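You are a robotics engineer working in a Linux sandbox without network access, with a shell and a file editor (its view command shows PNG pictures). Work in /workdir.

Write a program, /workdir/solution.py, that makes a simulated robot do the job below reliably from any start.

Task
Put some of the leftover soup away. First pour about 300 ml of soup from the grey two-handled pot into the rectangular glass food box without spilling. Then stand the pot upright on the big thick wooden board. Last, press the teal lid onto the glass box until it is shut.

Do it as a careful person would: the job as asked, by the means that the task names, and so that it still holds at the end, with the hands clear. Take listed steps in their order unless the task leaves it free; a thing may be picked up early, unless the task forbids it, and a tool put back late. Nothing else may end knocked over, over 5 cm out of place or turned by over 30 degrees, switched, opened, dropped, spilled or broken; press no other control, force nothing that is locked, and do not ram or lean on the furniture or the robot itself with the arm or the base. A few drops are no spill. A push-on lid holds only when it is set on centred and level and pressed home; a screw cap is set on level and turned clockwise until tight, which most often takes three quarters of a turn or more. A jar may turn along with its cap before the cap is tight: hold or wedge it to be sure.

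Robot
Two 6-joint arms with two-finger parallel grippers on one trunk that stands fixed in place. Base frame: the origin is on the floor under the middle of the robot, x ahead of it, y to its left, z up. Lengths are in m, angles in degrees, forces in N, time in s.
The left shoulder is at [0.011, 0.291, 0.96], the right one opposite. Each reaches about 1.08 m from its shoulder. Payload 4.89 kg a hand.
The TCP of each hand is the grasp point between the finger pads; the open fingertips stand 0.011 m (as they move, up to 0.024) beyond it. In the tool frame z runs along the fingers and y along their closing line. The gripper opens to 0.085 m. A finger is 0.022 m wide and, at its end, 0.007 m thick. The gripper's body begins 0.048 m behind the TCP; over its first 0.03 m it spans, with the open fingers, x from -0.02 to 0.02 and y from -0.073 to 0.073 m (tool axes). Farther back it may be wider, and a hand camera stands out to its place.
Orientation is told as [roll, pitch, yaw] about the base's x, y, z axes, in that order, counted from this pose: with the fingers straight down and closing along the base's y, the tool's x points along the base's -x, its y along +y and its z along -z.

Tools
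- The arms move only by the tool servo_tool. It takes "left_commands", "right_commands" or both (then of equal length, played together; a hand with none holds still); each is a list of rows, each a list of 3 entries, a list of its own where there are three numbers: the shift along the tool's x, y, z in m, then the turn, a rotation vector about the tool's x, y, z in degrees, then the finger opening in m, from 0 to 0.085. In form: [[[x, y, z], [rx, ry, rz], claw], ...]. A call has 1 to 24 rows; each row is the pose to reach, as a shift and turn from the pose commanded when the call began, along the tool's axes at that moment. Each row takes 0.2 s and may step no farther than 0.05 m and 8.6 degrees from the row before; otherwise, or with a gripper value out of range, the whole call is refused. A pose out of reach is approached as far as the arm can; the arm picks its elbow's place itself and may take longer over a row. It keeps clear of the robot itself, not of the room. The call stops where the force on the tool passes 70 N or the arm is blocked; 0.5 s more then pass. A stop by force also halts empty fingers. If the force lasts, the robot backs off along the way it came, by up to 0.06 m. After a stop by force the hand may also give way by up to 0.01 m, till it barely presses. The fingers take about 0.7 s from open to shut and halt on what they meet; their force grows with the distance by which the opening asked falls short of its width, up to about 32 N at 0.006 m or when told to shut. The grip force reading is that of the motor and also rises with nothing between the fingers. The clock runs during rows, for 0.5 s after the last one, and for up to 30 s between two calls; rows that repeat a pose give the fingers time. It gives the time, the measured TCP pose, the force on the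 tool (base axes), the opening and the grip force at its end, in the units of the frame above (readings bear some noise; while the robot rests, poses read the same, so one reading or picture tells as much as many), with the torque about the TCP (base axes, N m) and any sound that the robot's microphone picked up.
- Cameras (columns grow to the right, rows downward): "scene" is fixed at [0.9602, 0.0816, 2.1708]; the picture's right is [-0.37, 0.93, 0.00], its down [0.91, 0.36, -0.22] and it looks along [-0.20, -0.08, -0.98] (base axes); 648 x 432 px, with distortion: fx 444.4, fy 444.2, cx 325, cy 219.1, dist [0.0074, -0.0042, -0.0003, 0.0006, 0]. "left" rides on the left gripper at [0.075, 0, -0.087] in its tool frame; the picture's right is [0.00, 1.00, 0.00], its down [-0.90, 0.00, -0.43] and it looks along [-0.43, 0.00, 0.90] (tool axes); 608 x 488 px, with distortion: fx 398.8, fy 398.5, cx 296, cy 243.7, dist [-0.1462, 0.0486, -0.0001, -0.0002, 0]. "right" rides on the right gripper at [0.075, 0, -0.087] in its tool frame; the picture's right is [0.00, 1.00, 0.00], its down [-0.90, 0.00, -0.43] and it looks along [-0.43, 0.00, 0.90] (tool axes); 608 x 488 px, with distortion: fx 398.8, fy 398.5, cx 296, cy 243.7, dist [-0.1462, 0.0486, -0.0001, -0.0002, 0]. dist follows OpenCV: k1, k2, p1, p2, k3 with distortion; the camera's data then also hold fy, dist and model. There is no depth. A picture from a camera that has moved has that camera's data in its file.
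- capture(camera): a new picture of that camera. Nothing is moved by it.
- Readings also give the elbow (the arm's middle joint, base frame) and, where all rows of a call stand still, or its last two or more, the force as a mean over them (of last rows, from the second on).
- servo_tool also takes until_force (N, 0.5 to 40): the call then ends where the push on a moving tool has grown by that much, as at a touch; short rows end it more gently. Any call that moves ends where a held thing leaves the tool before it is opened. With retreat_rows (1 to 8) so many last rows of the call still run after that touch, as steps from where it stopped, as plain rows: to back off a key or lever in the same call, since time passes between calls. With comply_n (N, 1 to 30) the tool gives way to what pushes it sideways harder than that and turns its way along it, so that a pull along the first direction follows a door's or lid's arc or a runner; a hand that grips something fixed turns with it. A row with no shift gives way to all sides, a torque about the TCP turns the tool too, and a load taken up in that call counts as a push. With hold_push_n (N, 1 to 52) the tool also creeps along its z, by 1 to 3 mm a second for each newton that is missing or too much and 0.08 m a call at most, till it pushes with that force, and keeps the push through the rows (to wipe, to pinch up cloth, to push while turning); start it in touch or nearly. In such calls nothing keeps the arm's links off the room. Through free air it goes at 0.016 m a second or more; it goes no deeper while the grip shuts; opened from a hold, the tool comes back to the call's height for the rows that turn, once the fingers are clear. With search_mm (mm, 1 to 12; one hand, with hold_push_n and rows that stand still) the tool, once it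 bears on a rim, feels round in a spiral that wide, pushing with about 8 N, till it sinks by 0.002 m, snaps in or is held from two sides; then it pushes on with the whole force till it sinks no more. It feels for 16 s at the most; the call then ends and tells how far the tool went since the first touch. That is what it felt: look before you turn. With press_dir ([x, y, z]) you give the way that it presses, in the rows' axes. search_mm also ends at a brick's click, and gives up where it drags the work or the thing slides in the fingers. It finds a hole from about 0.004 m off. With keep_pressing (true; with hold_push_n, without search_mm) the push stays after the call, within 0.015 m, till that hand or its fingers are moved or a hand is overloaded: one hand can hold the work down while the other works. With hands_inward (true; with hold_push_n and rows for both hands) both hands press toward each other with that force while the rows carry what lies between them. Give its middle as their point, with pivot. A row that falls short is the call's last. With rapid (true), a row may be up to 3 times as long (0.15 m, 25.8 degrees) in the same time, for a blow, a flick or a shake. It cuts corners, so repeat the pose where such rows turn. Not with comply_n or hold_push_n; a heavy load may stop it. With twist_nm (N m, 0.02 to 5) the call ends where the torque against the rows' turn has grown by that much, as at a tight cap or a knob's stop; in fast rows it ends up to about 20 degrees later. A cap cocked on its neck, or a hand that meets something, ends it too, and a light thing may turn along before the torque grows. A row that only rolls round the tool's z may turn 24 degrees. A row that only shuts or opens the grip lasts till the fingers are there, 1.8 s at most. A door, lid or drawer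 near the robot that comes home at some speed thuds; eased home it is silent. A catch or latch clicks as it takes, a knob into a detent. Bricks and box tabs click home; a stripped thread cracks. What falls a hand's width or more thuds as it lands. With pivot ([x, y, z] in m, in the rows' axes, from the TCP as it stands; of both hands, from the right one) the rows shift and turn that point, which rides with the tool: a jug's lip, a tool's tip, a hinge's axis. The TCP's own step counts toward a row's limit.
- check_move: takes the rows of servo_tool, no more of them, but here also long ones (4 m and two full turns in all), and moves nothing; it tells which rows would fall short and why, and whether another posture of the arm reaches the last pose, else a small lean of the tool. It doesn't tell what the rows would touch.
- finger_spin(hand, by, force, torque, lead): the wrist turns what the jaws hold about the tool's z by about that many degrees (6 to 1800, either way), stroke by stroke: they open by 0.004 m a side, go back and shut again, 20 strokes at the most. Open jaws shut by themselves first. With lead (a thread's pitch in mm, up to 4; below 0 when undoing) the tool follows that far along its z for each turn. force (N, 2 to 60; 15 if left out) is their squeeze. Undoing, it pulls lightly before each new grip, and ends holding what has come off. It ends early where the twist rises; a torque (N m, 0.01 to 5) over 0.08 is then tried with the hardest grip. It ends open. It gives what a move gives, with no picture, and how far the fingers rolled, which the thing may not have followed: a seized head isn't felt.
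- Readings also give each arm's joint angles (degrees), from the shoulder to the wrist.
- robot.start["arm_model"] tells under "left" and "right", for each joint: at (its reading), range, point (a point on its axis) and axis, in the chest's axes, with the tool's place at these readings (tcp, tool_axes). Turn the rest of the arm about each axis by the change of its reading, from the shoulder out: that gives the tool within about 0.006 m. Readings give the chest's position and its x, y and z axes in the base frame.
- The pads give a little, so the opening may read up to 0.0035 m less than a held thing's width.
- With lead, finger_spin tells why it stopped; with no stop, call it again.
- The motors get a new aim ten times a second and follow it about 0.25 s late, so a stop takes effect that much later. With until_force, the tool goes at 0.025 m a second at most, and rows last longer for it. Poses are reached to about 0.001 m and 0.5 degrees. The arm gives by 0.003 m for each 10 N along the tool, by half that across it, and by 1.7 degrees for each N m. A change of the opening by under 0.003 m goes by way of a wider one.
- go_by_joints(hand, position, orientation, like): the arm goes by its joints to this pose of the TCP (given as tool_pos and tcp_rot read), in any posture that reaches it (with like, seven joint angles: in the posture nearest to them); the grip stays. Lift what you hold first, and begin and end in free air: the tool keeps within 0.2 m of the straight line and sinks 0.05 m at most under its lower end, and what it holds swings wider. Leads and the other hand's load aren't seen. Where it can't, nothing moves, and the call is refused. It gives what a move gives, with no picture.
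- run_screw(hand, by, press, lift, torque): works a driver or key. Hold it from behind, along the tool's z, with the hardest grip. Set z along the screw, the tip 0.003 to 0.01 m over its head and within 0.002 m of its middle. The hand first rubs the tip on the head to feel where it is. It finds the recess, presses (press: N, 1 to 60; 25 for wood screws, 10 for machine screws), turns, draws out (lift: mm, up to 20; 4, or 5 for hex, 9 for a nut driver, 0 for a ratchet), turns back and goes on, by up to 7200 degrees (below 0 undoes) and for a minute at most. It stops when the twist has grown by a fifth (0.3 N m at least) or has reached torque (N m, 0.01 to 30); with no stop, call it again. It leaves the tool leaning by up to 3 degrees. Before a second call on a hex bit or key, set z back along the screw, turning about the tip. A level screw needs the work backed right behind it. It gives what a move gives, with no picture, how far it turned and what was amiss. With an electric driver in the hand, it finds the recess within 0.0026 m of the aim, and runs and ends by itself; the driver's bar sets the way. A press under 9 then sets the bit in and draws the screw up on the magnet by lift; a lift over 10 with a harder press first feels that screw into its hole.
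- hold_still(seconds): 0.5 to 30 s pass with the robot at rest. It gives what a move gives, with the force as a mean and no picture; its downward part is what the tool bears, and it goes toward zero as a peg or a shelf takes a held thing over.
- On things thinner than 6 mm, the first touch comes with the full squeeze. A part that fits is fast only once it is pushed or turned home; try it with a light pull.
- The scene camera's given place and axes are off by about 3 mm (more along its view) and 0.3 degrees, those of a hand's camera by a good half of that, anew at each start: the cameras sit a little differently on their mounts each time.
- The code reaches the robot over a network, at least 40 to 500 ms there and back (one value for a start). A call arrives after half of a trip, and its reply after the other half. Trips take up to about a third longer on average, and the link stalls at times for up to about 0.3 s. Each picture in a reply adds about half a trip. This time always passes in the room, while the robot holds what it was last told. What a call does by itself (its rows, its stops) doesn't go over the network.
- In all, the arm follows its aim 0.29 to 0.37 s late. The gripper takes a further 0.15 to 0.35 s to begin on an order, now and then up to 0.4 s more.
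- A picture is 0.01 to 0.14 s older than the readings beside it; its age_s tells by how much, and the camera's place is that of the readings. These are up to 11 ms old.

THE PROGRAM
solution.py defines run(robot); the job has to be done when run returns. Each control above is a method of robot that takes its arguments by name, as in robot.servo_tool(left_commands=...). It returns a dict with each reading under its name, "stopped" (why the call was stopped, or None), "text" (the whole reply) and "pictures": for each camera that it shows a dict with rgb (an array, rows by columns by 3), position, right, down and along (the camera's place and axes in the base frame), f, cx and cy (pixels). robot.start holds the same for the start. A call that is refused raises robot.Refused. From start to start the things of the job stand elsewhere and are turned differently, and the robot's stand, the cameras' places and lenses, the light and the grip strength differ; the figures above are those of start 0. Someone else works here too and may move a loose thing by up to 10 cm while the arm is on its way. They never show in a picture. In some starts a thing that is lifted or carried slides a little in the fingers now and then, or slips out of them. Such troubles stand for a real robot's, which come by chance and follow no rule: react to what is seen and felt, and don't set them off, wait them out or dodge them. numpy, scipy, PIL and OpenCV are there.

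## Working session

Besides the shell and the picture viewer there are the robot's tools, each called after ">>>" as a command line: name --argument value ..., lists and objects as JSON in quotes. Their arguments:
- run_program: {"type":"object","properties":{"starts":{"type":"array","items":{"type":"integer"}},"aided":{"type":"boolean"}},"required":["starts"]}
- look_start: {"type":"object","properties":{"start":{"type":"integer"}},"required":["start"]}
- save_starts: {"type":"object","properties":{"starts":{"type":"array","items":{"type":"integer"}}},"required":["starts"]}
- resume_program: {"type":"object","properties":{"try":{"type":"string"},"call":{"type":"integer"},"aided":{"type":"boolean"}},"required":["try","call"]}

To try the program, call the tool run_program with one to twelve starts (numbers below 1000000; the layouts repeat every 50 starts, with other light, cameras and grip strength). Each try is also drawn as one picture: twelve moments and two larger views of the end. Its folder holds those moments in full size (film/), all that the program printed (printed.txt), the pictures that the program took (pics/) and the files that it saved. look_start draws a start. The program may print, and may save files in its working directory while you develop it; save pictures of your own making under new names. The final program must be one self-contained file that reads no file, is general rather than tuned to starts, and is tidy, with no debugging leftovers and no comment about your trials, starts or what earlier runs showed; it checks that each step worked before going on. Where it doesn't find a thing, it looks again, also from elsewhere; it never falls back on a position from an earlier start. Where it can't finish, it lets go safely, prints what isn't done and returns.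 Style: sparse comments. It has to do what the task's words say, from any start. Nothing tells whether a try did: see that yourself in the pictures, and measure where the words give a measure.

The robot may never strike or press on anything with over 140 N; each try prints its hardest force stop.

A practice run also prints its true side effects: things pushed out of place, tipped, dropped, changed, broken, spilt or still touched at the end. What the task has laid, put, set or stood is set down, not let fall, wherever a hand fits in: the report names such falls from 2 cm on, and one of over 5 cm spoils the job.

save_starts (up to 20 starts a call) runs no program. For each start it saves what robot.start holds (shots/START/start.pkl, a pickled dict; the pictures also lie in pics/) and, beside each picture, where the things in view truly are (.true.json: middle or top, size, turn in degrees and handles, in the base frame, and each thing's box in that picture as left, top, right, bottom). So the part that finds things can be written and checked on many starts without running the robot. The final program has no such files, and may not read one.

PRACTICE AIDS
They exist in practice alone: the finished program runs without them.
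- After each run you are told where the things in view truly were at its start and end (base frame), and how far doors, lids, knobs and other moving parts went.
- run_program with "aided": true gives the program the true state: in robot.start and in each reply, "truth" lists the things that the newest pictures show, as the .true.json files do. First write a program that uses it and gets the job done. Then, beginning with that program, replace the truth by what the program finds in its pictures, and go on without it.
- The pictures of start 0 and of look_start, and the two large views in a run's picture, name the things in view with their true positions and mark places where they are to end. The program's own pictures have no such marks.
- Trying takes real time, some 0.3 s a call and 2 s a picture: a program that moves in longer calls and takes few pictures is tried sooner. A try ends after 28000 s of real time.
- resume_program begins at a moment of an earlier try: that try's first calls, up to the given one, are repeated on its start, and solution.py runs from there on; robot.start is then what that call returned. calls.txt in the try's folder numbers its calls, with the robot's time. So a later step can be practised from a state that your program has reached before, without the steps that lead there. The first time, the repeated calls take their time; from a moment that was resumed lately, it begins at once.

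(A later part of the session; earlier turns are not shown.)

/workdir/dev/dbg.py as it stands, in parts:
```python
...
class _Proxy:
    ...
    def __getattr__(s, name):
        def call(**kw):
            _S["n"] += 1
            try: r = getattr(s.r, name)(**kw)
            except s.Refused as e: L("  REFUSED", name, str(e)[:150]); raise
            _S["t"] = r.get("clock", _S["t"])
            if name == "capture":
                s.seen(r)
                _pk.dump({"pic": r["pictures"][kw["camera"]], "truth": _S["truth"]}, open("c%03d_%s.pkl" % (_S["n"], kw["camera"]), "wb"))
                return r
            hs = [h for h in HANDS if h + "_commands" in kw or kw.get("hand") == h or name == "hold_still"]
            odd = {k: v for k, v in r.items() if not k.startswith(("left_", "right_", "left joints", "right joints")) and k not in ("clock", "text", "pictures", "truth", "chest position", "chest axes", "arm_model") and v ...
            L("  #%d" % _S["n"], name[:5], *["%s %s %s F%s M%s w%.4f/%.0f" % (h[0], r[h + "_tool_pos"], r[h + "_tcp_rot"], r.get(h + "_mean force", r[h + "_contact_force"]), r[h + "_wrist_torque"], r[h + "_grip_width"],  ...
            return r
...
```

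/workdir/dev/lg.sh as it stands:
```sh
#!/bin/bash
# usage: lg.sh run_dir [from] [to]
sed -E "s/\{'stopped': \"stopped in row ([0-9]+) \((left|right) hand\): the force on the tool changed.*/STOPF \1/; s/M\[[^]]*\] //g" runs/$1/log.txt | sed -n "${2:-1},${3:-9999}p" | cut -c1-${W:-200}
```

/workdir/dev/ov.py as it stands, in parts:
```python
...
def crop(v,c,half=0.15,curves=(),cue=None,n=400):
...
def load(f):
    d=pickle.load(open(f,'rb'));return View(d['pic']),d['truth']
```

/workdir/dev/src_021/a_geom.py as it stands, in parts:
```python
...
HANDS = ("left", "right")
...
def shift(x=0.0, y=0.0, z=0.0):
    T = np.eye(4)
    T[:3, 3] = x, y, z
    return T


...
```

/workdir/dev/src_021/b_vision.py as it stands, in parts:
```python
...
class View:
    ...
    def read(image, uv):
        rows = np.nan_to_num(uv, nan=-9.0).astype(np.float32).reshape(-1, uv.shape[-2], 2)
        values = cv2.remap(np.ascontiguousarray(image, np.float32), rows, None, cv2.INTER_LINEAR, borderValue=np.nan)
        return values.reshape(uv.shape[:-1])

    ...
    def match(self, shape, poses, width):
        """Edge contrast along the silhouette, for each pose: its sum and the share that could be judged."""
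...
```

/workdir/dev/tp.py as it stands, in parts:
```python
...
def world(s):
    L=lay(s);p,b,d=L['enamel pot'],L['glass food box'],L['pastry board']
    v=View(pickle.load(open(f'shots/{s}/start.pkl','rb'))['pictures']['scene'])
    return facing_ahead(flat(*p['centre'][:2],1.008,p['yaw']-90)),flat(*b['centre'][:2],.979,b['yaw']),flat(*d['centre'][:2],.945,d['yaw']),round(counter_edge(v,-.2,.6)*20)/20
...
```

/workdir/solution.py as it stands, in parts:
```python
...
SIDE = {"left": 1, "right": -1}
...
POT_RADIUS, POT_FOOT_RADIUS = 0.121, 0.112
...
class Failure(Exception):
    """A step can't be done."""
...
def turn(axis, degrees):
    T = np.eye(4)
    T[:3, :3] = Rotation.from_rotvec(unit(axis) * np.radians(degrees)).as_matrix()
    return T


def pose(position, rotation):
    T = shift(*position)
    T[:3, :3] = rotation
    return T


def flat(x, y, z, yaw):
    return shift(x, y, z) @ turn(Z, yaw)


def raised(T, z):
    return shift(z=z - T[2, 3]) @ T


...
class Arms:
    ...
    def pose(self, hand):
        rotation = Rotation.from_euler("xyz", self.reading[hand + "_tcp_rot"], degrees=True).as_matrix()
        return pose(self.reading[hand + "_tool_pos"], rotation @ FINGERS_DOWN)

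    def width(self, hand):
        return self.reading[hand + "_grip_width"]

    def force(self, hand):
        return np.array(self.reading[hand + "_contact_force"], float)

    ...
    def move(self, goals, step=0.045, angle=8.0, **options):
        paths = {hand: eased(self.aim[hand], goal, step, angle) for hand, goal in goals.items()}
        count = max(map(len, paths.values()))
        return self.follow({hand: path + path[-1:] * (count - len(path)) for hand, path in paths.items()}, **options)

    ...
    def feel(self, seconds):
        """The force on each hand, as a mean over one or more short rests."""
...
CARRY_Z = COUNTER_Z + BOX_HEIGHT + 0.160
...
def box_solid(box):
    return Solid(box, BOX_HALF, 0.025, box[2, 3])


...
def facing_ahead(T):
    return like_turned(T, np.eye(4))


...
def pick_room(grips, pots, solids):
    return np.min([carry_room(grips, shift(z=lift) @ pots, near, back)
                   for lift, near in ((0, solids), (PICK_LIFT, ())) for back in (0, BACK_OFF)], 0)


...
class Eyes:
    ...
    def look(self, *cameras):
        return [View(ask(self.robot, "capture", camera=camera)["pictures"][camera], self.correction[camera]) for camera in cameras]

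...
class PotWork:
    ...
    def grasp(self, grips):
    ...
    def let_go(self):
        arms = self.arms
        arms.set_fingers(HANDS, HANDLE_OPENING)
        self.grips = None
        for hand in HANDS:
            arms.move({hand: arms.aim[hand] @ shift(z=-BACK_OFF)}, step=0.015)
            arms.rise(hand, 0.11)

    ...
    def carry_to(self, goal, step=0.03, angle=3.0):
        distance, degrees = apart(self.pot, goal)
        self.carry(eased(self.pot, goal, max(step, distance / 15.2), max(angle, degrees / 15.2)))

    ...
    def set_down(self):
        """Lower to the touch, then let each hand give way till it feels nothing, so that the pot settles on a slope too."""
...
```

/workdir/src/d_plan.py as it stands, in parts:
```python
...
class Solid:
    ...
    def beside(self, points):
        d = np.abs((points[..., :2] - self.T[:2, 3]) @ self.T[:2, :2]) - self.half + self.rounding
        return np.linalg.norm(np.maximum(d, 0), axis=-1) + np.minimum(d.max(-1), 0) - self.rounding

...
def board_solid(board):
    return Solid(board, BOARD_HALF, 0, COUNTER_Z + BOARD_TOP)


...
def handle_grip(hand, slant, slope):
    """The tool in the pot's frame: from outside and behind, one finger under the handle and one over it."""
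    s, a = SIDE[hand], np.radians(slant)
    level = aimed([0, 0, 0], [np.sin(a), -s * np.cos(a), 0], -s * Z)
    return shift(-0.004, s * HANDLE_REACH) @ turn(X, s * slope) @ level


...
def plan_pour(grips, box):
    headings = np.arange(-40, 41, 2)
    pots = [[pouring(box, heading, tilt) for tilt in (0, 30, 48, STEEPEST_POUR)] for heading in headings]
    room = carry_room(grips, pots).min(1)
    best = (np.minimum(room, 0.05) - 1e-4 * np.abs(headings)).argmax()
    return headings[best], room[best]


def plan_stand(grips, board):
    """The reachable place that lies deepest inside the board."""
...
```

```bash
cd /workdir && W=420 dev/lg.sh 023_start408 | grep -v "hold_ l" | grep -v -E "> weight|< tilt|> tilt" | awk '$1>1900 && $1<2335' | head -70
```

```text
1925.5 < weight 28.840000000000003
1927.3   #578 servo l [0.7542, 0.3779, 1.1432] [-26.4, 38.3, 38.5] F[-0.6, 5.9, -14.5] w0.0148/21 r [0.7556, 0.059, 1.1414] [25.9, 38.6, -39.0] F[0.1, -6.0, -14.5] w0.0148/22 
1931.3 < weight 28.880000000000003
1963.1 < weight 28.92375
1965.1   #588 servo l [0.7574, 0.3777, 1.1429] [-25.0, 39.3, 39.5] F[0.0, 5.5, -15.4] w0.0148/22 r [0.7576, 0.0591, 1.1415] [24.4, 39.7, -40.1] F[0.8, -5.3, -14.6] w0.0148/22 
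1969.1 < weight 28.91
2000.8 < weight 28.86125
2002.7   #598 servo l [0.7606, 0.3773, 1.1433] [-23.9, 40.5, 40.2] F[0.2, 4.8, -14.5] w0.0148/22 r [0.7609, 0.0586, 1.1414] [23.5, 40.9, -40.6] F[0.0, -5.0, -14.7] w0.0148/22 
2006.7 < weight 28.75
2038.4 < weight 28.792499999999997
2040.3   #608 servo l [0.7627, 0.3778, 1.1426] [-23.1, 41.3, 40.6] F[0.9, 6.5, -13.7] w0.0148/22 r [0.7632, 0.0592, 1.141] [22.3, 41.5, -41.5] F[0.3, -5.2, -14.5] w0.0154/22 
2044.2 < weight 28.75
2076.0 < weight 28.885
2077.8   #618 servo l [0.7652, 0.3779, 1.143] [-21.8, 42.4, 41.5] F[0.6, 5.5, -14.5] w0.0148/22 r [0.7664, 0.0592, 1.1414] [20.9, 42.7, -42.4] F[-0.6, -5.4, -14.8] w0.0154/21 
2081.8 < weight 28.83
2113.6 < weight 28.825000000000003
2115.5   #628 servo l [0.7681, 0.3776, 1.1431] [-20.5, 43.2, 42.4] F[-0.5, 5.6, -13.4] w0.0151/22 r [0.7692, 0.059, 1.1415] [20.1, 43.5, -42.9] F[1.1, -6.5, -14.8] w0.0154/22 
2119.4 < weight 28.85
2151.3 < weight 28.8425
2153.2   #638 servo l [0.7708, 0.3779, 1.1429] [-19.2, 44.1, 43.4] F[0.0, 5.8, -14.0] w0.0151/22 r [0.7724, 0.0593, 1.1411] [18.6, 44.4, -43.8] F[0.7, -6.5, -14.7] w0.0154/21 
2157.1 < weight 28.85
2188.9 < weight 28.96
2190.9   #648 servo l [0.7748, 0.3779, 1.1438] [-17.4, 45.4, 44.6] F[0.9, 5.4, -15.0] w0.0151/22 r [0.7764, 0.0594, 1.1417] [17.2, 45.6, -45.0] F[0.5, -5.9, -14.5] w0.0154/22 
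2194.9 < weight 28.869999999999997
2226.5 < weight 28.875
2228.4   #658 servo l [0.778, 0.3775, 1.1438] [-16.3, 46.6, 45.5] F[-0.2, 5.5, -14.2] w0.0151/21 r [0.7765, 0.0589, 1.1407] [16.3, 46.5, -46.2] F[-0.3, -5.6, -15.2] w0.0154/22 
2232.3 < weight 28.95
2264.1 < weight 28.924999999999997
2265.9   #668 servo l [0.7799, 0.377, 1.1428] [-15.2, 47.2, 46.4] F[-2.1, 4.4, -13.5] w0.0151/22 r [0.7769, 0.0588, 1.1394] [15.7, 46.9, -46.9] F[0.4, -4.2, -15.1] w0.0154/22 {'right hand out of reach, approached as far as the arm can': 'row 4 (row 4: joint 3 at its end (1 is at the shoulder); short by 0.004 m and 1.0 degrees)'}
2265.9 > put_back
2267.2   #669 servo l [0.7801, 0.3772, 1.1428] [-15.2, 47.2, 46.4] F[-0.4, 4.5, -14.0] w0.0151/22 r [0.7775, 0.0591, 1.1401] [16.1, 47.3, -46.7] F[1.3, -4.3, -15.1] w0.0154/22 {'right hand out of reach, approached as far as the arm can': 'row 1 (row 1: joint 3 at its end (1 is at the shoulder); short by 0.006 m and 1.0 degrees)'}
2267.2 > set_down
2270.2 < weight 28.89
2273.0   #671 servo l [0.7819, 0.377, 1.1314] [-14.7, 46.9, 46.5] F[-1.4, 1.7, -14.7] w0.0156/22 r [0.7761, 0.0584, 1.1266] [15.9, 47.4, -47.2] F[0.8, -3.0, -13.6] w0.0154/22 STOPF 9
2275.0 < weight 29.15
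2277.0   #673 servo l [0.7815, 0.3783, 1.1307] [-14.8, 46.9, 46.5] F[-1.0, 4.1, -11.2] w0.0159/22 r [0.7748, 0.0582, 1.127] [15.9, 47.2, -46.6] F[-0.1, 1.8, -12.8] w0.0136/21 STOPF 5
2279.0 < weight 19.25
2282.0   #676 servo l [0.7801, 0.3782, 1.1299] [-15.0, 46.9, 46.3] F[-1.2, 6.5, -9.0] w0.0159/22 r [0.7733, 0.0582, 1.1274] [16.2, 47.1, -45.6] F[-1.4, -2.1, -5.4] w0.0129/22 
2285.1   #678 servo l [0.7788, 0.3788, 1.1257] [-14.5, 46.6, 46.3] F[-7.2, 10.7, -3.9] w0.0119/19 r [0.7745, 0.0575, 1.1243] [15.9, 47.1, -46.0] F[3.6, 0.8, -4.3] w0.0054/6 
2286.6 > let_go
2289.1   #680 servo l [0.7794, 0.3777, 1.1244] [-15.0, 47.0, 46.3] F[0.03, -0.15, 0.04] w0.0300/0 r [0.7736, 0.0572, 1.1231] [16.2, 47.4, -45.9] F[0.11, 0.04, -0.05] w0.0300/0 
2290.8   #681 servo l [0.7825, 0.3867, 1.1337] [-15.1, 46.9, 46.3] F[-0.6, 0.3, -0.4] w0.0300/0 {'left hand out of reach, approached as far as the arm can': 'row 3 (row 3: joint 3 at its end (1 is at the shoulder); short by 0.015 m and 0.0 degrees)'}
2293.1   #682 servo l [0.6819, 0.3922, 1.2428] [-15.0, 46.9, 46.3] F[-0.4, 0.0, -0.1] w0.0300/0 
2295.0   #683 servo r [0.7812, 0.0376, 1.1408] [16.4, 47.3, -46.0] F[0.3, -0.5, -0.1] w0.0300/0 {'right hand out of reach, approached as far as the arm can': 'row 4 (row 4: joint 3 at its end (1 is at the shoulder); short by 0.014 m and 0.0 degrees)'}
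2297.2   #684 servo r [0.6959, -0.0165, 1.2501] [16.5, 47.2, -46.0] F[0.4, -0.2, -1.0] w0.0300/0 
2297.2 > survey
2301.3   #685 servo l [0.5692, 0.251, 1.3502] [-0.2, -5.1, -0.2] F[-0.7, -0.1, -0.5] w0.0850/0 
2305.3   #686 servo r [0.5702, -0.2514, 1.3489] [0.1, -4.8, 0.3] F[0.5, -0.7, -0.3] w0.0851/0 
2305.3   spot pot None  
2310.4   #690 servo r [0.4001, -0.3615, 1.2685] [0.1, -0.4, 0.3] F[0.1, -0.3, -0.6] w0.0851/0 
2312.4   #691 servo l [0.6749, 0.262, 1.264] [0.0, 2.5, -14.7] F[0.2, -0.5, 0.4] w0.0850/0 
2312.4   spot pot (0.8140 0.2623 1.0080 156.6)  [0.01 0.38]
2312.4   spot glass box None  
2316.1   #694 servo l [0.675, 0.2619, 1.264] [0.0, 2.5, -14.6] F[-0.07, -0.03, 0.17] w0.0850/0 
2316.1   spot glass box None  
2321.3   #697 servo l [0.3992, 0.3616, 1.2701] [-0.1, 0.2, -0.3] F[0.5, 0.0, -0.2] w0.0850/0 
2326.4   #698 servo r [0.6533, 0.1408, 1.2431] [11.1, 28.8, -90.1] F[-0.8, -0.2, 0.6] w0.0851/0 
2326.4   spot glass box None  
2334.2   #701 servo r [0.6784, -0.1203, 1.264] [0.0, 2.5, 26.0] F[-0.3, -0.3, -1.3] w0.0851/0 
2334.2   spot glass box None  
```

```bash
cd /workdir && cat > dev/tq2.py <<'E'
import sys,re,numpy as np
for d in sys.argv[1:]:
    L=open('runs/'+d+'/log.txt').read().split('\n');ang=0;acc={};on=False
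    for l in L:
        if '> pour' in l: on=True
        if '> stand_on' in l or '> put_back' in l: break
        if '< tilt' in l: ang=round(float(l.split()[-1]),1)
        if on and 'hold_' in l:
            F=[eval(x) for x in re.findall(r'F(\[[^]]*\])',l)];M=[eval(x) for x in re.findall(r'M(\[[^]]*\])',l)];w=re.findall(r'w([\d.]+)/(\d+)',l)
            acc.setdefault(ang,[]).append(np.r_[F[0],M[0],F[1],M[1],1000*float(w[0][0]),1000*float(w[1][0]),float(w[0][1])])
    print(d)
    for a,v in list(acc.items())[:10]:
        v=np.mean(v,0);print('%5.1f'%a,'FL',v[:3].round(1),'ML',v[3:6].round(2),'FR',v[6:9].round(1),'MR',v[9:12].round(2),v[12:].round(1))
E
python dev/tq2.py 023_start408 020_start131 021_start224 023_start413
```

```text
023_start408
  0.0 FL [ -0.8   3.8 -16. ] ML [ 0.07  0.05 -0.13] FR [  0.9  -3.8 -15.6] MR [ 0.01  0.16 -0.15] [11.8 11.6 21.9]
 42.0 FL [ -0.    9.4 -15.8] ML [ 0.03 -0.3  -0.08] FR [  0.1  -9.3 -15.8] MR [-0.02 -0.31  0.07] [11.8 11.6 22. ]
 48.0 FL [ -0.3   8.3 -15.1] ML [-0.08 -0.36 -0.16] FR [  0.3  -8.4 -15.8] MR [-0.03 -0.34  0.04] [11.9 11.6 21.3]
 54.0 FL [ -0.2   8.1 -14.5] ML [-0.11 -0.35 -0.13] FR [  0.2  -8.2 -14.8] MR [ 0.06 -0.46  0.08] [11.9 11.6 21.7]
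 57.2 FL [ -0.1   8.2 -14.4] ML [-0.11 -0.37 -0.12] FR [  0.   -8.2 -14.5] MR [ 0.12 -0.55  0.09] [12.3 11.6 21.9]
 58.6 FL [ -0.3   5.4 -14.3] ML [ 0.06 -0.07  0.02] FR [  0.2  -5.3 -14.6] MR [-0.14 -0.04 -0.1 ] [14.4 14.4 22. ]
 60.0 FL [ -0.2   5.2 -14.3] ML [ 0.06 -0.08  0.05] FR [  0.2  -5.3 -14.5] MR [-0.12 -0.07 -0.12] [14.4 14.4 21.7]
 61.3 FL [ -0.1   6.3 -14.3] ML [ 0.09 -0.08  0.12] FR [  0.2  -6.3 -14.6] MR [-0.17 -0.06 -0.17] [14.4 14.6 21.9]
 62.7 FL [ -0.2   6.4 -14.3] ML [ 0.06 -0.1   0.05] FR [  0.2  -6.4 -14.6] MR [-0.15 -0.11 -0.12] [14.4 14.6 21.9]
 64.4 FL [ -0.    6.1 -14.4] ML [ 0.08 -0.12  0.01] FR [  0.   -6.1 -14.4] MR [-0.12 -0.11 -0.03] [14.4 14.6 21.8]
020_start131
  0.0 FL [  0.1   5.3 -15.2] ML [-0.03  0.09  0.12] FR [ -0.1  -5.3 -15.4] MR [ 0.04  0.17 -0.08] [11.6 11.7 22. ]
 42.0 FL [  0.4   3.4 -15.6] ML [-0.06 -0.33  0.04] FR [ -0.3  -3.5 -16. ] MR [ 0.02 -0.22  0.08] [11.4 11.8 22. ]
 48.0 FL [ -0.1   2.3 -14.9] ML [-0.16 -0.42 -0.03] FR [  0.1  -2.3 -15.7] MR [ 0.01 -0.33  0.02] [11.4 11.8 22. ]
 54.0 FL [  0.1   2.6 -14.6] ML [-0.18 -0.42 -0.11] FR [ -0.1  -2.7 -14.8] MR [ 0.17 -0.44  0.1 ] [12.  11.8 21.5]
 57.0 FL [ -0.    2.1 -14.5] ML [-0.2  -0.42 -0.12] FR [  0.   -2.2 -14.5] MR [ 0.19 -0.48  0.11] [12.3 12.  22. ]
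 58.7 FL [  0.1   2.9 -14.5] ML [-0.19 -0.44 -0.04] FR [ -0.1  -2.9 -14.2] MR [ 0.17 -0.5   0.13] [12.3 12.3 21.5]
 59.3 FL [  0.    2.7 -14.3] ML [-0.17 -0.43 -0.1 ] FR [ -0.   -2.7 -14.3] MR [ 0.16 -0.46  0.08] [13.2 12.7 22. ]
021_start224
  0.0 FL [ -0.   10.2 -15. ] ML [0.02 0.09 0.07] FR [  0.  -10.2 -15.5] MR [-0.16  0.05 -0.07] [11.7 11.7 22. ]
 42.0 FL [  0.2   9.2 -15.6] ML [-0.09 -0.3  -0.09] FR [ -0.2  -9.2 -15.9] MR [-0.04 -0.34  0.15] [11.7 11.7 22. ]
 48.0 FL [ -0.3   8.8 -15.4] ML [-0.13 -0.33 -0.19] FR [  0.4  -8.7 -15.7] MR [-0.03 -0.49  0.1 ] [11.7 11.7 21.7]
 54.0 FL [  0.2   9.  -14.8] ML [-0.16 -0.48 -0.1 ] FR [ -0.2  -9.  -14.7] MR [ 0.03 -0.45  0.19] [11.9 11.7 21.8]
 58.0 FL [  0.2   8.2 -14.4] ML [-0.23 -0.51 -0.17] FR [ -0.2  -8.2 -14.4] MR [ 0.13 -0.5   0.24] [11.9 12.3 22. ]
 58.7 FL [ -0.    7.5 -14.3] ML [-0.19 -0.49 -0.15] FR [  0.   -7.5 -14.3] MR [ 0.08 -0.55  0.15] [11.9 12.4 21.9]
023_start413
  0.0 FL [  0.6   6.3 -15.3] ML [0.05 0.23 0.06] FR [ -0.6  -6.3 -15.3] MR [-0.08 -0.06  0.09] [11.5 11.5 39.9]
 42.0 FL [  0.1   4.  -16.1] ML [ 0.07 -0.19 -0.07] FR [ -0.   -4.  -15.6] MR [-0.08 -0.49  0.  ] [11.5 11.4 40. ]
 48.0 FL [  0.8   6.3 -15.8] ML [-0.05 -0.23 -0.07] FR [ -0.9  -6.2 -14.7] MR [ 0.16 -0.6   0.23] [11.5 11.4 40. ]
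 54.0 FL [  0.5   4.7 -15.1] ML [-0.06 -0.33 -0.06] FR [ -0.6  -4.7 -14.1] MR [ 0.16 -0.61  0.17] [11.5 11.4 39.9]
 56.5 FL [  0.5   4.5 -14.8] ML [-0.09 -0.37 -0.06] FR [ -0.5  -4.5 -13.8] MR [ 0.17 -0.65  0.16] [11.5 11.6 40. ]
```

```bash
cd /workdir && ls runs/023_start408/film && python - <<'E'
from PIL import Image
import glob
f=sorted(glob.glob('runs/023_start408/film/*'))
o=Image.new('RGB',(1500,560))
for k,i in enumerate((1,4,5)):
    o.paste(Image.open(f[i]).crop((310,50,435,190)).resize((500,560),Image.LANCZOS),(500*k,0))
o.save('/tmp/c.png')
E
python - <<'E'
import re,numpy as np
L=open('/workdir/runs/023_start408/log.txt').read().split('\n');ang=0;acc={}
for l in L:
    if not l.strip() or not re.match(r'\s*[\d.]+ ',l) or not 1160<float(l.split()[0])<2000: continue
    if '< tilt' in l: ang=round(float(l.split()[-1]),1)
    if 'hold_' in l:
        F=[eval(x) for x in re.findall(r'F(\[[^]]*\])',l)];M=[eval(x) for x in re.findall(r'M(\[[^]]*\])',l)];w=re.findall(r'w([\d.]+)/(\d+)',l)
        acc.setdefault(ang,[]).append(np.r_[F[0],M[0],F[1],M[1],1000*float(w[0][0]),1000*float(w[1][0]),float(w[0][1])])
for a,v in acc.items():
    v=np.mean(v,0);print('%5.1f'%a,'FL',v[:3].round(1),'ML',v[3:6].round(2),'FR',v[6:9].round(1),'MR',v[9:12].round(2),v[12:].round(1))
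E
sed -n 18,40p runs/023_start408/calls.txt | cut -c1-150
```

```text
00_0s.png
01_482s.png
02_902s.png
03_1068s.png
04_1600s.png
05_2189s.png
06_2335s.png
07_2375s.png
08_2435s.png
09_2494s.png
10_2517s.png
11_2547s.png
 37.4 FL [  0.8   3.  -15. ] ML [ 0.   -0.07  0.01] FR [ -0.9  -3.  -13.9] MR [ 0.15 -0.44  0.23] [11.6 11.6 21.9]
 38.6 FL [  0.7   2.2 -14.9] ML [-0.01 -0.09  0.  ] FR [ -0.7  -2.2 -13.9] MR [ 0.15 -0.43  0.18] [11.6 11.6 21.8]
 39.9 FL [  0.7   2.5 -14.8] ML [-0.09 -0.11 -0.05] FR [ -0.7  -2.5 -14.1] MR [ 0.18 -0.42  0.26] [11.6 11.8 22. ]
 41.2 FL [  0.7   2.7 -14.9] ML [-0.03 -0.13 -0.01] FR [ -0.7  -2.7 -13.9] MR [ 0.17 -0.45  0.24] [11.6 12.2 21.9]
 42.4 FL [  0.3   2.  -14.7] ML [-0.07 -0.18 -0.04] FR [ -0.3  -2.  -14.1] MR [ 0.15 -0.42  0.16] [11.6 11.6 21.8]
 43.7 FL [  0.8   1.8 -15. ] ML [-0.07 -0.21 -0.02] FR [ -0.8  -1.7 -13.9] MR [ 0.19 -0.42  0.25] [11.6 11.9 21.9]
 45.2 FL [  0.5   2.2 -14.9] ML [-0.07 -0.2  -0.05] FR [ -0.4  -2.2 -14. ] MR [ 0.17 -0.45  0.18] [11.6 11.9 21.9]
 46.7 FL [  0.2   2.6 -14.6] ML [-0.15 -0.28 -0.14] FR [ -0.3  -2.6 -14.2] MR [ 0.19 -0.41  0.24] [12.2 11.9 22. ]
 48.1 FL [  0.2   3.8 -14.7] ML [-0.12 -0.24 -0.07] FR [ -0.2  -3.8 -14.2] MR [ 0.16 -0.46  0.13] [12.2 11.9 21.7]
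 49.9 FL [  0.2   3.1 -14.6] ML [-0.16 -0.32 -0.11] FR [ -0.2  -3.  -14.3] MR [ 0.18 -0.44  0.15] [12.2 12.5 21.9]
 51.1 FL [ -0.1   3.2 -14.5] ML [-0.2  -0.32 -0.16] FR [  0.1  -3.3 -14.4] MR [ 0.17 -0.45  0.13] [12.2 12.1 22. ]
 52.5 FL [  0.2   3.3 -14.6] ML [-0.17 -0.35 -0.09] FR [ -0.2  -3.3 -14.2] MR [ 0.18 -0.43  0.16] [12.2 12.4 22. ]
 54.1 FL [  0.2   3.7 -14.6] ML [-0.18 -0.38 -0.11] FR [ -0.2  -3.6 -14.3] MR [ 0.2  -0.41  0.17] [12.2 12.4 21.9]
 55.7 FL [ -0.3   3.  -14.3] ML [-0.07 -0.27 -0.1 ] FR [  0.3  -3.  -14.5] MR [ 0.04 -0.17  0.01] [13.3 13.8 21.7]
 57.4 FL [ -0.2   3.6 -14.4] ML [-0.08 -0.26 -0.11] FR [  0.2  -3.6 -14.5] MR [ 0.05 -0.19  0.07] [13.3 13.8 21.8]
 58.8 FL [ -0.1   3.4 -14.4] ML [ 0.04 -0.08  0.05] FR [  0.1  -3.4 -14.4] MR [-0.04 -0.07 -0.08] [14.3 14.4 21.9]
 60.0 FL [ -0.5   5.6 -14.4] ML [ 0.06 -0.09  0.02] FR [  0.6  -5.5 -14.5] MR [-0.12 -0.03 -0.2 ] [14.3 14.8 21.9]
 61.6 FL [ -0.7   4.8 -14.2] ML [ 0.02 -0.11 -0.02] FR [  0.8  -4.8 -14.7] MR [-0.15 -0.07 -0.22] [14.3 14.8 22. ]
 63.3 FL [ -0.1   4.8 -14.3] ML [ 0.06 -0.11  0.03] FR [  0.2  -4.8 -14.5] MR [-0.13 -0.09 -0.09] [14.3 14.8 21.9]
 64.7 FL [ -0.2   5.2 -14.3] ML [ 0.08 -0.11  0.06] FR [  0.2  -5.2 -14.5] MR [-0.13 -0.11 -0.12] [14.3 14.8 21.9]
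 66.0 FL [ -0.2   5.9 -14.3] ML [ 0.09 -0.13  0.11] FR [  0.2  -5.9 -14.6] MR [-0.19 -0.12 -0.15] [14.8 14.8 21.9]
 67.6 FL [ -0.2   5.4 -14.3] ML [ 0.06 -0.11  0.03] FR [  0.2  -5.4 -14.6] MR [-0.14 -0.1  -0.1 ] [14.8 14.8 22. ]
18 48.8 s servo_tool
19 50.6 s servo_tool
20 53.3 s servo_tool
21 53.8 s capture
22 54.5 s capture
23 55.2 s capture
24 62.2 s servo_tool
25 66.2 s servo_tool
26 66.6 s capture
27 67.3 s capture
28 68.0 s capture
29 74.9 s servo_tool
30 75.4 s capture
31 76.1 s capture
32 76.8 s capture
33 80.9 s servo_tool
34 82.7 s servo_tool
35 87.5 s servo_tool
36 93.0 s servo_tool
37 96.9 s hold_still
38 100.9 s hold_still
39 104.9 s hold_still
40 108.8 s hold_still
```

View /tmp/c.png

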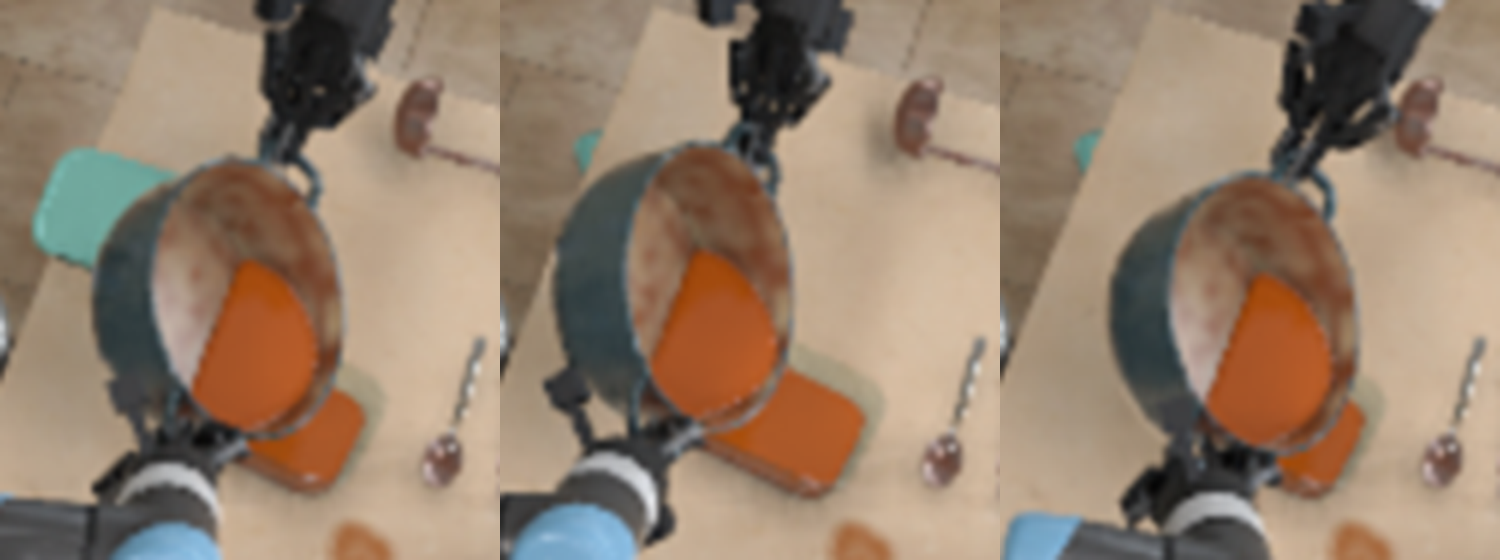

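```bash
cd /workdir && cat > dev/tg.py <<'E'
exec(open('dev/tp.py').read().split("if __name__")[0])
import pickle as pk,os
if not os.path.exists('dev/worlds.pkl'): pk.dump([world(s) for s in range(40)],open('dev/worlds.pkl','wb'))
W=pk.load(open('dev/worlds.pkl','rb'))
def hg(hand,slant,slope,gx=-0.008):
    return shift(gx+0.004)@handle_grip(hand,slant,slope)
print('slant slope | pour: min, n<10 | stand: min, n<10, least depth')
for a,s in [(35,32),(45,30),(45,40),(50,25),(50,32),(50,40),(50,48),(55,25),(55,32),(55,40),(55,48),(60,32),(60,40),(60,50)]:
    g={h:hg(h,a,s) for h in HANDS}
    P=np.array([plan_pour(g,w[1])[1] for w in W]);S=[plan_stand(g,w[2]) for w in W];SR=np.array([x[1] for x in S]);D=np.array([-board_solid(w[2]).beside(x[0][:3,3]) for w,x in zip(W,S)])
    print(a,s,'| %4.0f %2d | %4.0f %2d %4.0f'%(1000*P.min(),(P<.01).sum(),1000*SR.min(),(SR<.01).sum(),1000*D.min()), [i for i in range(40) if P[i]<.01],[i for i in range(40) if SR[i]<.01])
E
python dev/tg.py
```

```text
slant slope | pour: min, n<10 | stand: min, n<10, least depth
35 32 |  -50  7 |   12  0  138 [3, 4, 11, 16, 17, 25, 33] []
45 30 |  -22  3 |   12  0  130 [3, 16, 17] []
45 40 |  -52  8 |   12  0  128 [3, 4, 11, 13, 16, 17, 25, 33] []
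50 25 |   -2  2 |    5 33  128 [16, 17] [0, 1, 3, 4, 5, 6, 8, 9, 11, 12, 13, 14, 15, 16, 18, 19, 21, 22, 24, 25, 26, 27, 28, 29, 30, 31, 32, 33, 34, 35, 37, 38, 39]
50 32 |  -21  3 |   12  0  128 [3, 16, 17] []
50 40 |  -39  6 |   12  0  128 [3, 4, 16, 17, 25, 33] []
50 48 |  -61 11 |   12  0  118 [0, 3, 4, 11, 13, 16, 17, 22, 25, 28, 33] []
55 25 |    3  1 |   -2 40  120 [16] [0, 1, 2, 3, 4, 5, 6, 7, 8, 9, 10, 11, 12, 13, 14, 15, 16, 17, 18, 19, 20, 21, 22, 23, 24, 25, 26, 27, 28, 29, 30, 31, 32, 33, 34, 35, 36, 37, 38, 39]
55 32 |  -14  2 |   12  0  128 [16, 17] []
55 40 |  -29  4 |   12  0  118 [3, 4, 16, 17] []
55 48 |  -49  8 |   12  0  110 [0, 3, 4, 11, 16, 17, 25, 33] []
60 32 |   -6  2 |    3 32  120 [16, 17] [0, 1, 3, 4, 5, 6, 8, 9, 11, 12, 13, 14, 15, 16, 18, 19, 21, 22, 24, 25, 26, 27, 28, 29, 30, 31, 32, 34, 35, 37, 38, 39]
60 40 |  -22  3 |   12  0  118 [3, 16, 17] []
60 50 |  -40  7 |   12  0  108 [3, 4, 11, 16, 17, 25, 33] []
```

```bash
cd /workdir && cat > dev/cap.py <<'E'


# ---- experiment: torque that each handle grip holds
def _hg(hand, slant, slope, gx, deep):
    return shift(gx + 0.004) @ handle_grip(hand, slant, slope) @ shift(z=deep)
_VAR = [(50, 32, -0.008, 0), (55, 32, -0.006, -0.003), (50, 40, -0.008, 0), (60, 40, -0.004, -0.003), (45, 30, -0.01, 0), (35, 32, -0.004, 0)]
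def _true_pot(self):
    self.eyes.look("scene"); t = _S["truth"]["enamel pot"]
    return facing_ahead(flat(*t["centre"][:2], 1.008, t["yaw"] - 90))
def _report(self, tag):
    a = self.arms; M = []
    for _ in range(3):
        a.feel(0.5); M.append([np.r_[a.reading[h + "_wrist_torque"], a.force(h)] for h in HANDS])
    M = np.mean(M, 0); R = self.pot[:3, :3]
    self.eyes.look("scene"); t = _S["truth"]["enamel pot"]
    mid = np.mean([a.pose(h)[:3, 3] for h in HANDS], 0)
    print(tag, "My %.2f %.2f" % tuple(M[:, :3] @ R[:, 1]), "Fy %.1f" % (M[0, 3:] @ R[:, 1]), "w %.1f %.1f" % tuple(1000 * a.width(h) for h in HANDS),
          "G %.0f" % a.reading["left_grip_force"], "tilt", t["tilt"], "rel", np.round(1000 * (np.array(t["centre"]) - mid) @ R, 1), flush=True)
def _exp(self):
    arms = self.arms
    solids = [box_solid(self.box), board_solid(self.board)]
    P = np.array([flat(x, y, 1.008, w) for x in np.arange(0.68, 0.781, 0.02) for y in np.arange(-0.12, 0.01, 0.02) for w in range(-20, 41, 10)])
    P = P[np.min([s.beside(P[:, :3, 3]) for s in solids], 0) > POT_RADIUS + 0.012]
    for v in _VAR:
        g = {h: _hg(h, *v) for h in HANDS}
        room = np.minimum(pick_room(g, P, solids), pick_room(self.grips, P, solids))
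        print("variant", v, "room %.3f" % room.max())
        if room.max() < 0.002: continue
        T = P[room.argmax()]
        self.carry_to(raised(T, CARRY_Z)); self.carry_to(shift(z=0.02) @ T); self.set_down(); self.let_go()
        for h in HANDS:
            arms.aim[h] = arms.pose(h)
        self.pot = _true_pot(self)
        self.is_still_there = lambda *a: True
        if not self.grasp(g): raise Failure("no grasp")
        self.carry_to(raised(self.pot, CARRY_Z), step=0.015)
        up = flat(0.72, -0.02, CARRY_Z + 0.02, 0)
        self.carry_to(up); _report(self, "  level")
        tilted = up @ turn(Y, 38)
        self.carry_to(tilted, angle=2.5); _report(self, "  38")
        for tw in (1, 2, 3, 4, 0, -1, -2, -3, -4, 0):
            arms.move({h: tilted @ shift(v[2]) @ turn(Y, SIDE[h] * tw) @ shift(-v[2]) @ g[h] for h in HANDS}, angle=1.0)
            if tw: _report(self, "  tw %d" % tw)
        self.carry_to(up, angle=2.5)
    raise Failure("experiment over")
PotWork.pour = _exp
E
cat src/*.py dev/cap.py dev/dbg.py > solution.py; sed -i 's/_pk.dump({"pic"/0 and _pk.dump({"pic"/' solution.py; python -c "import solution"; rm -f log.txt
```

```text
(no output)
```

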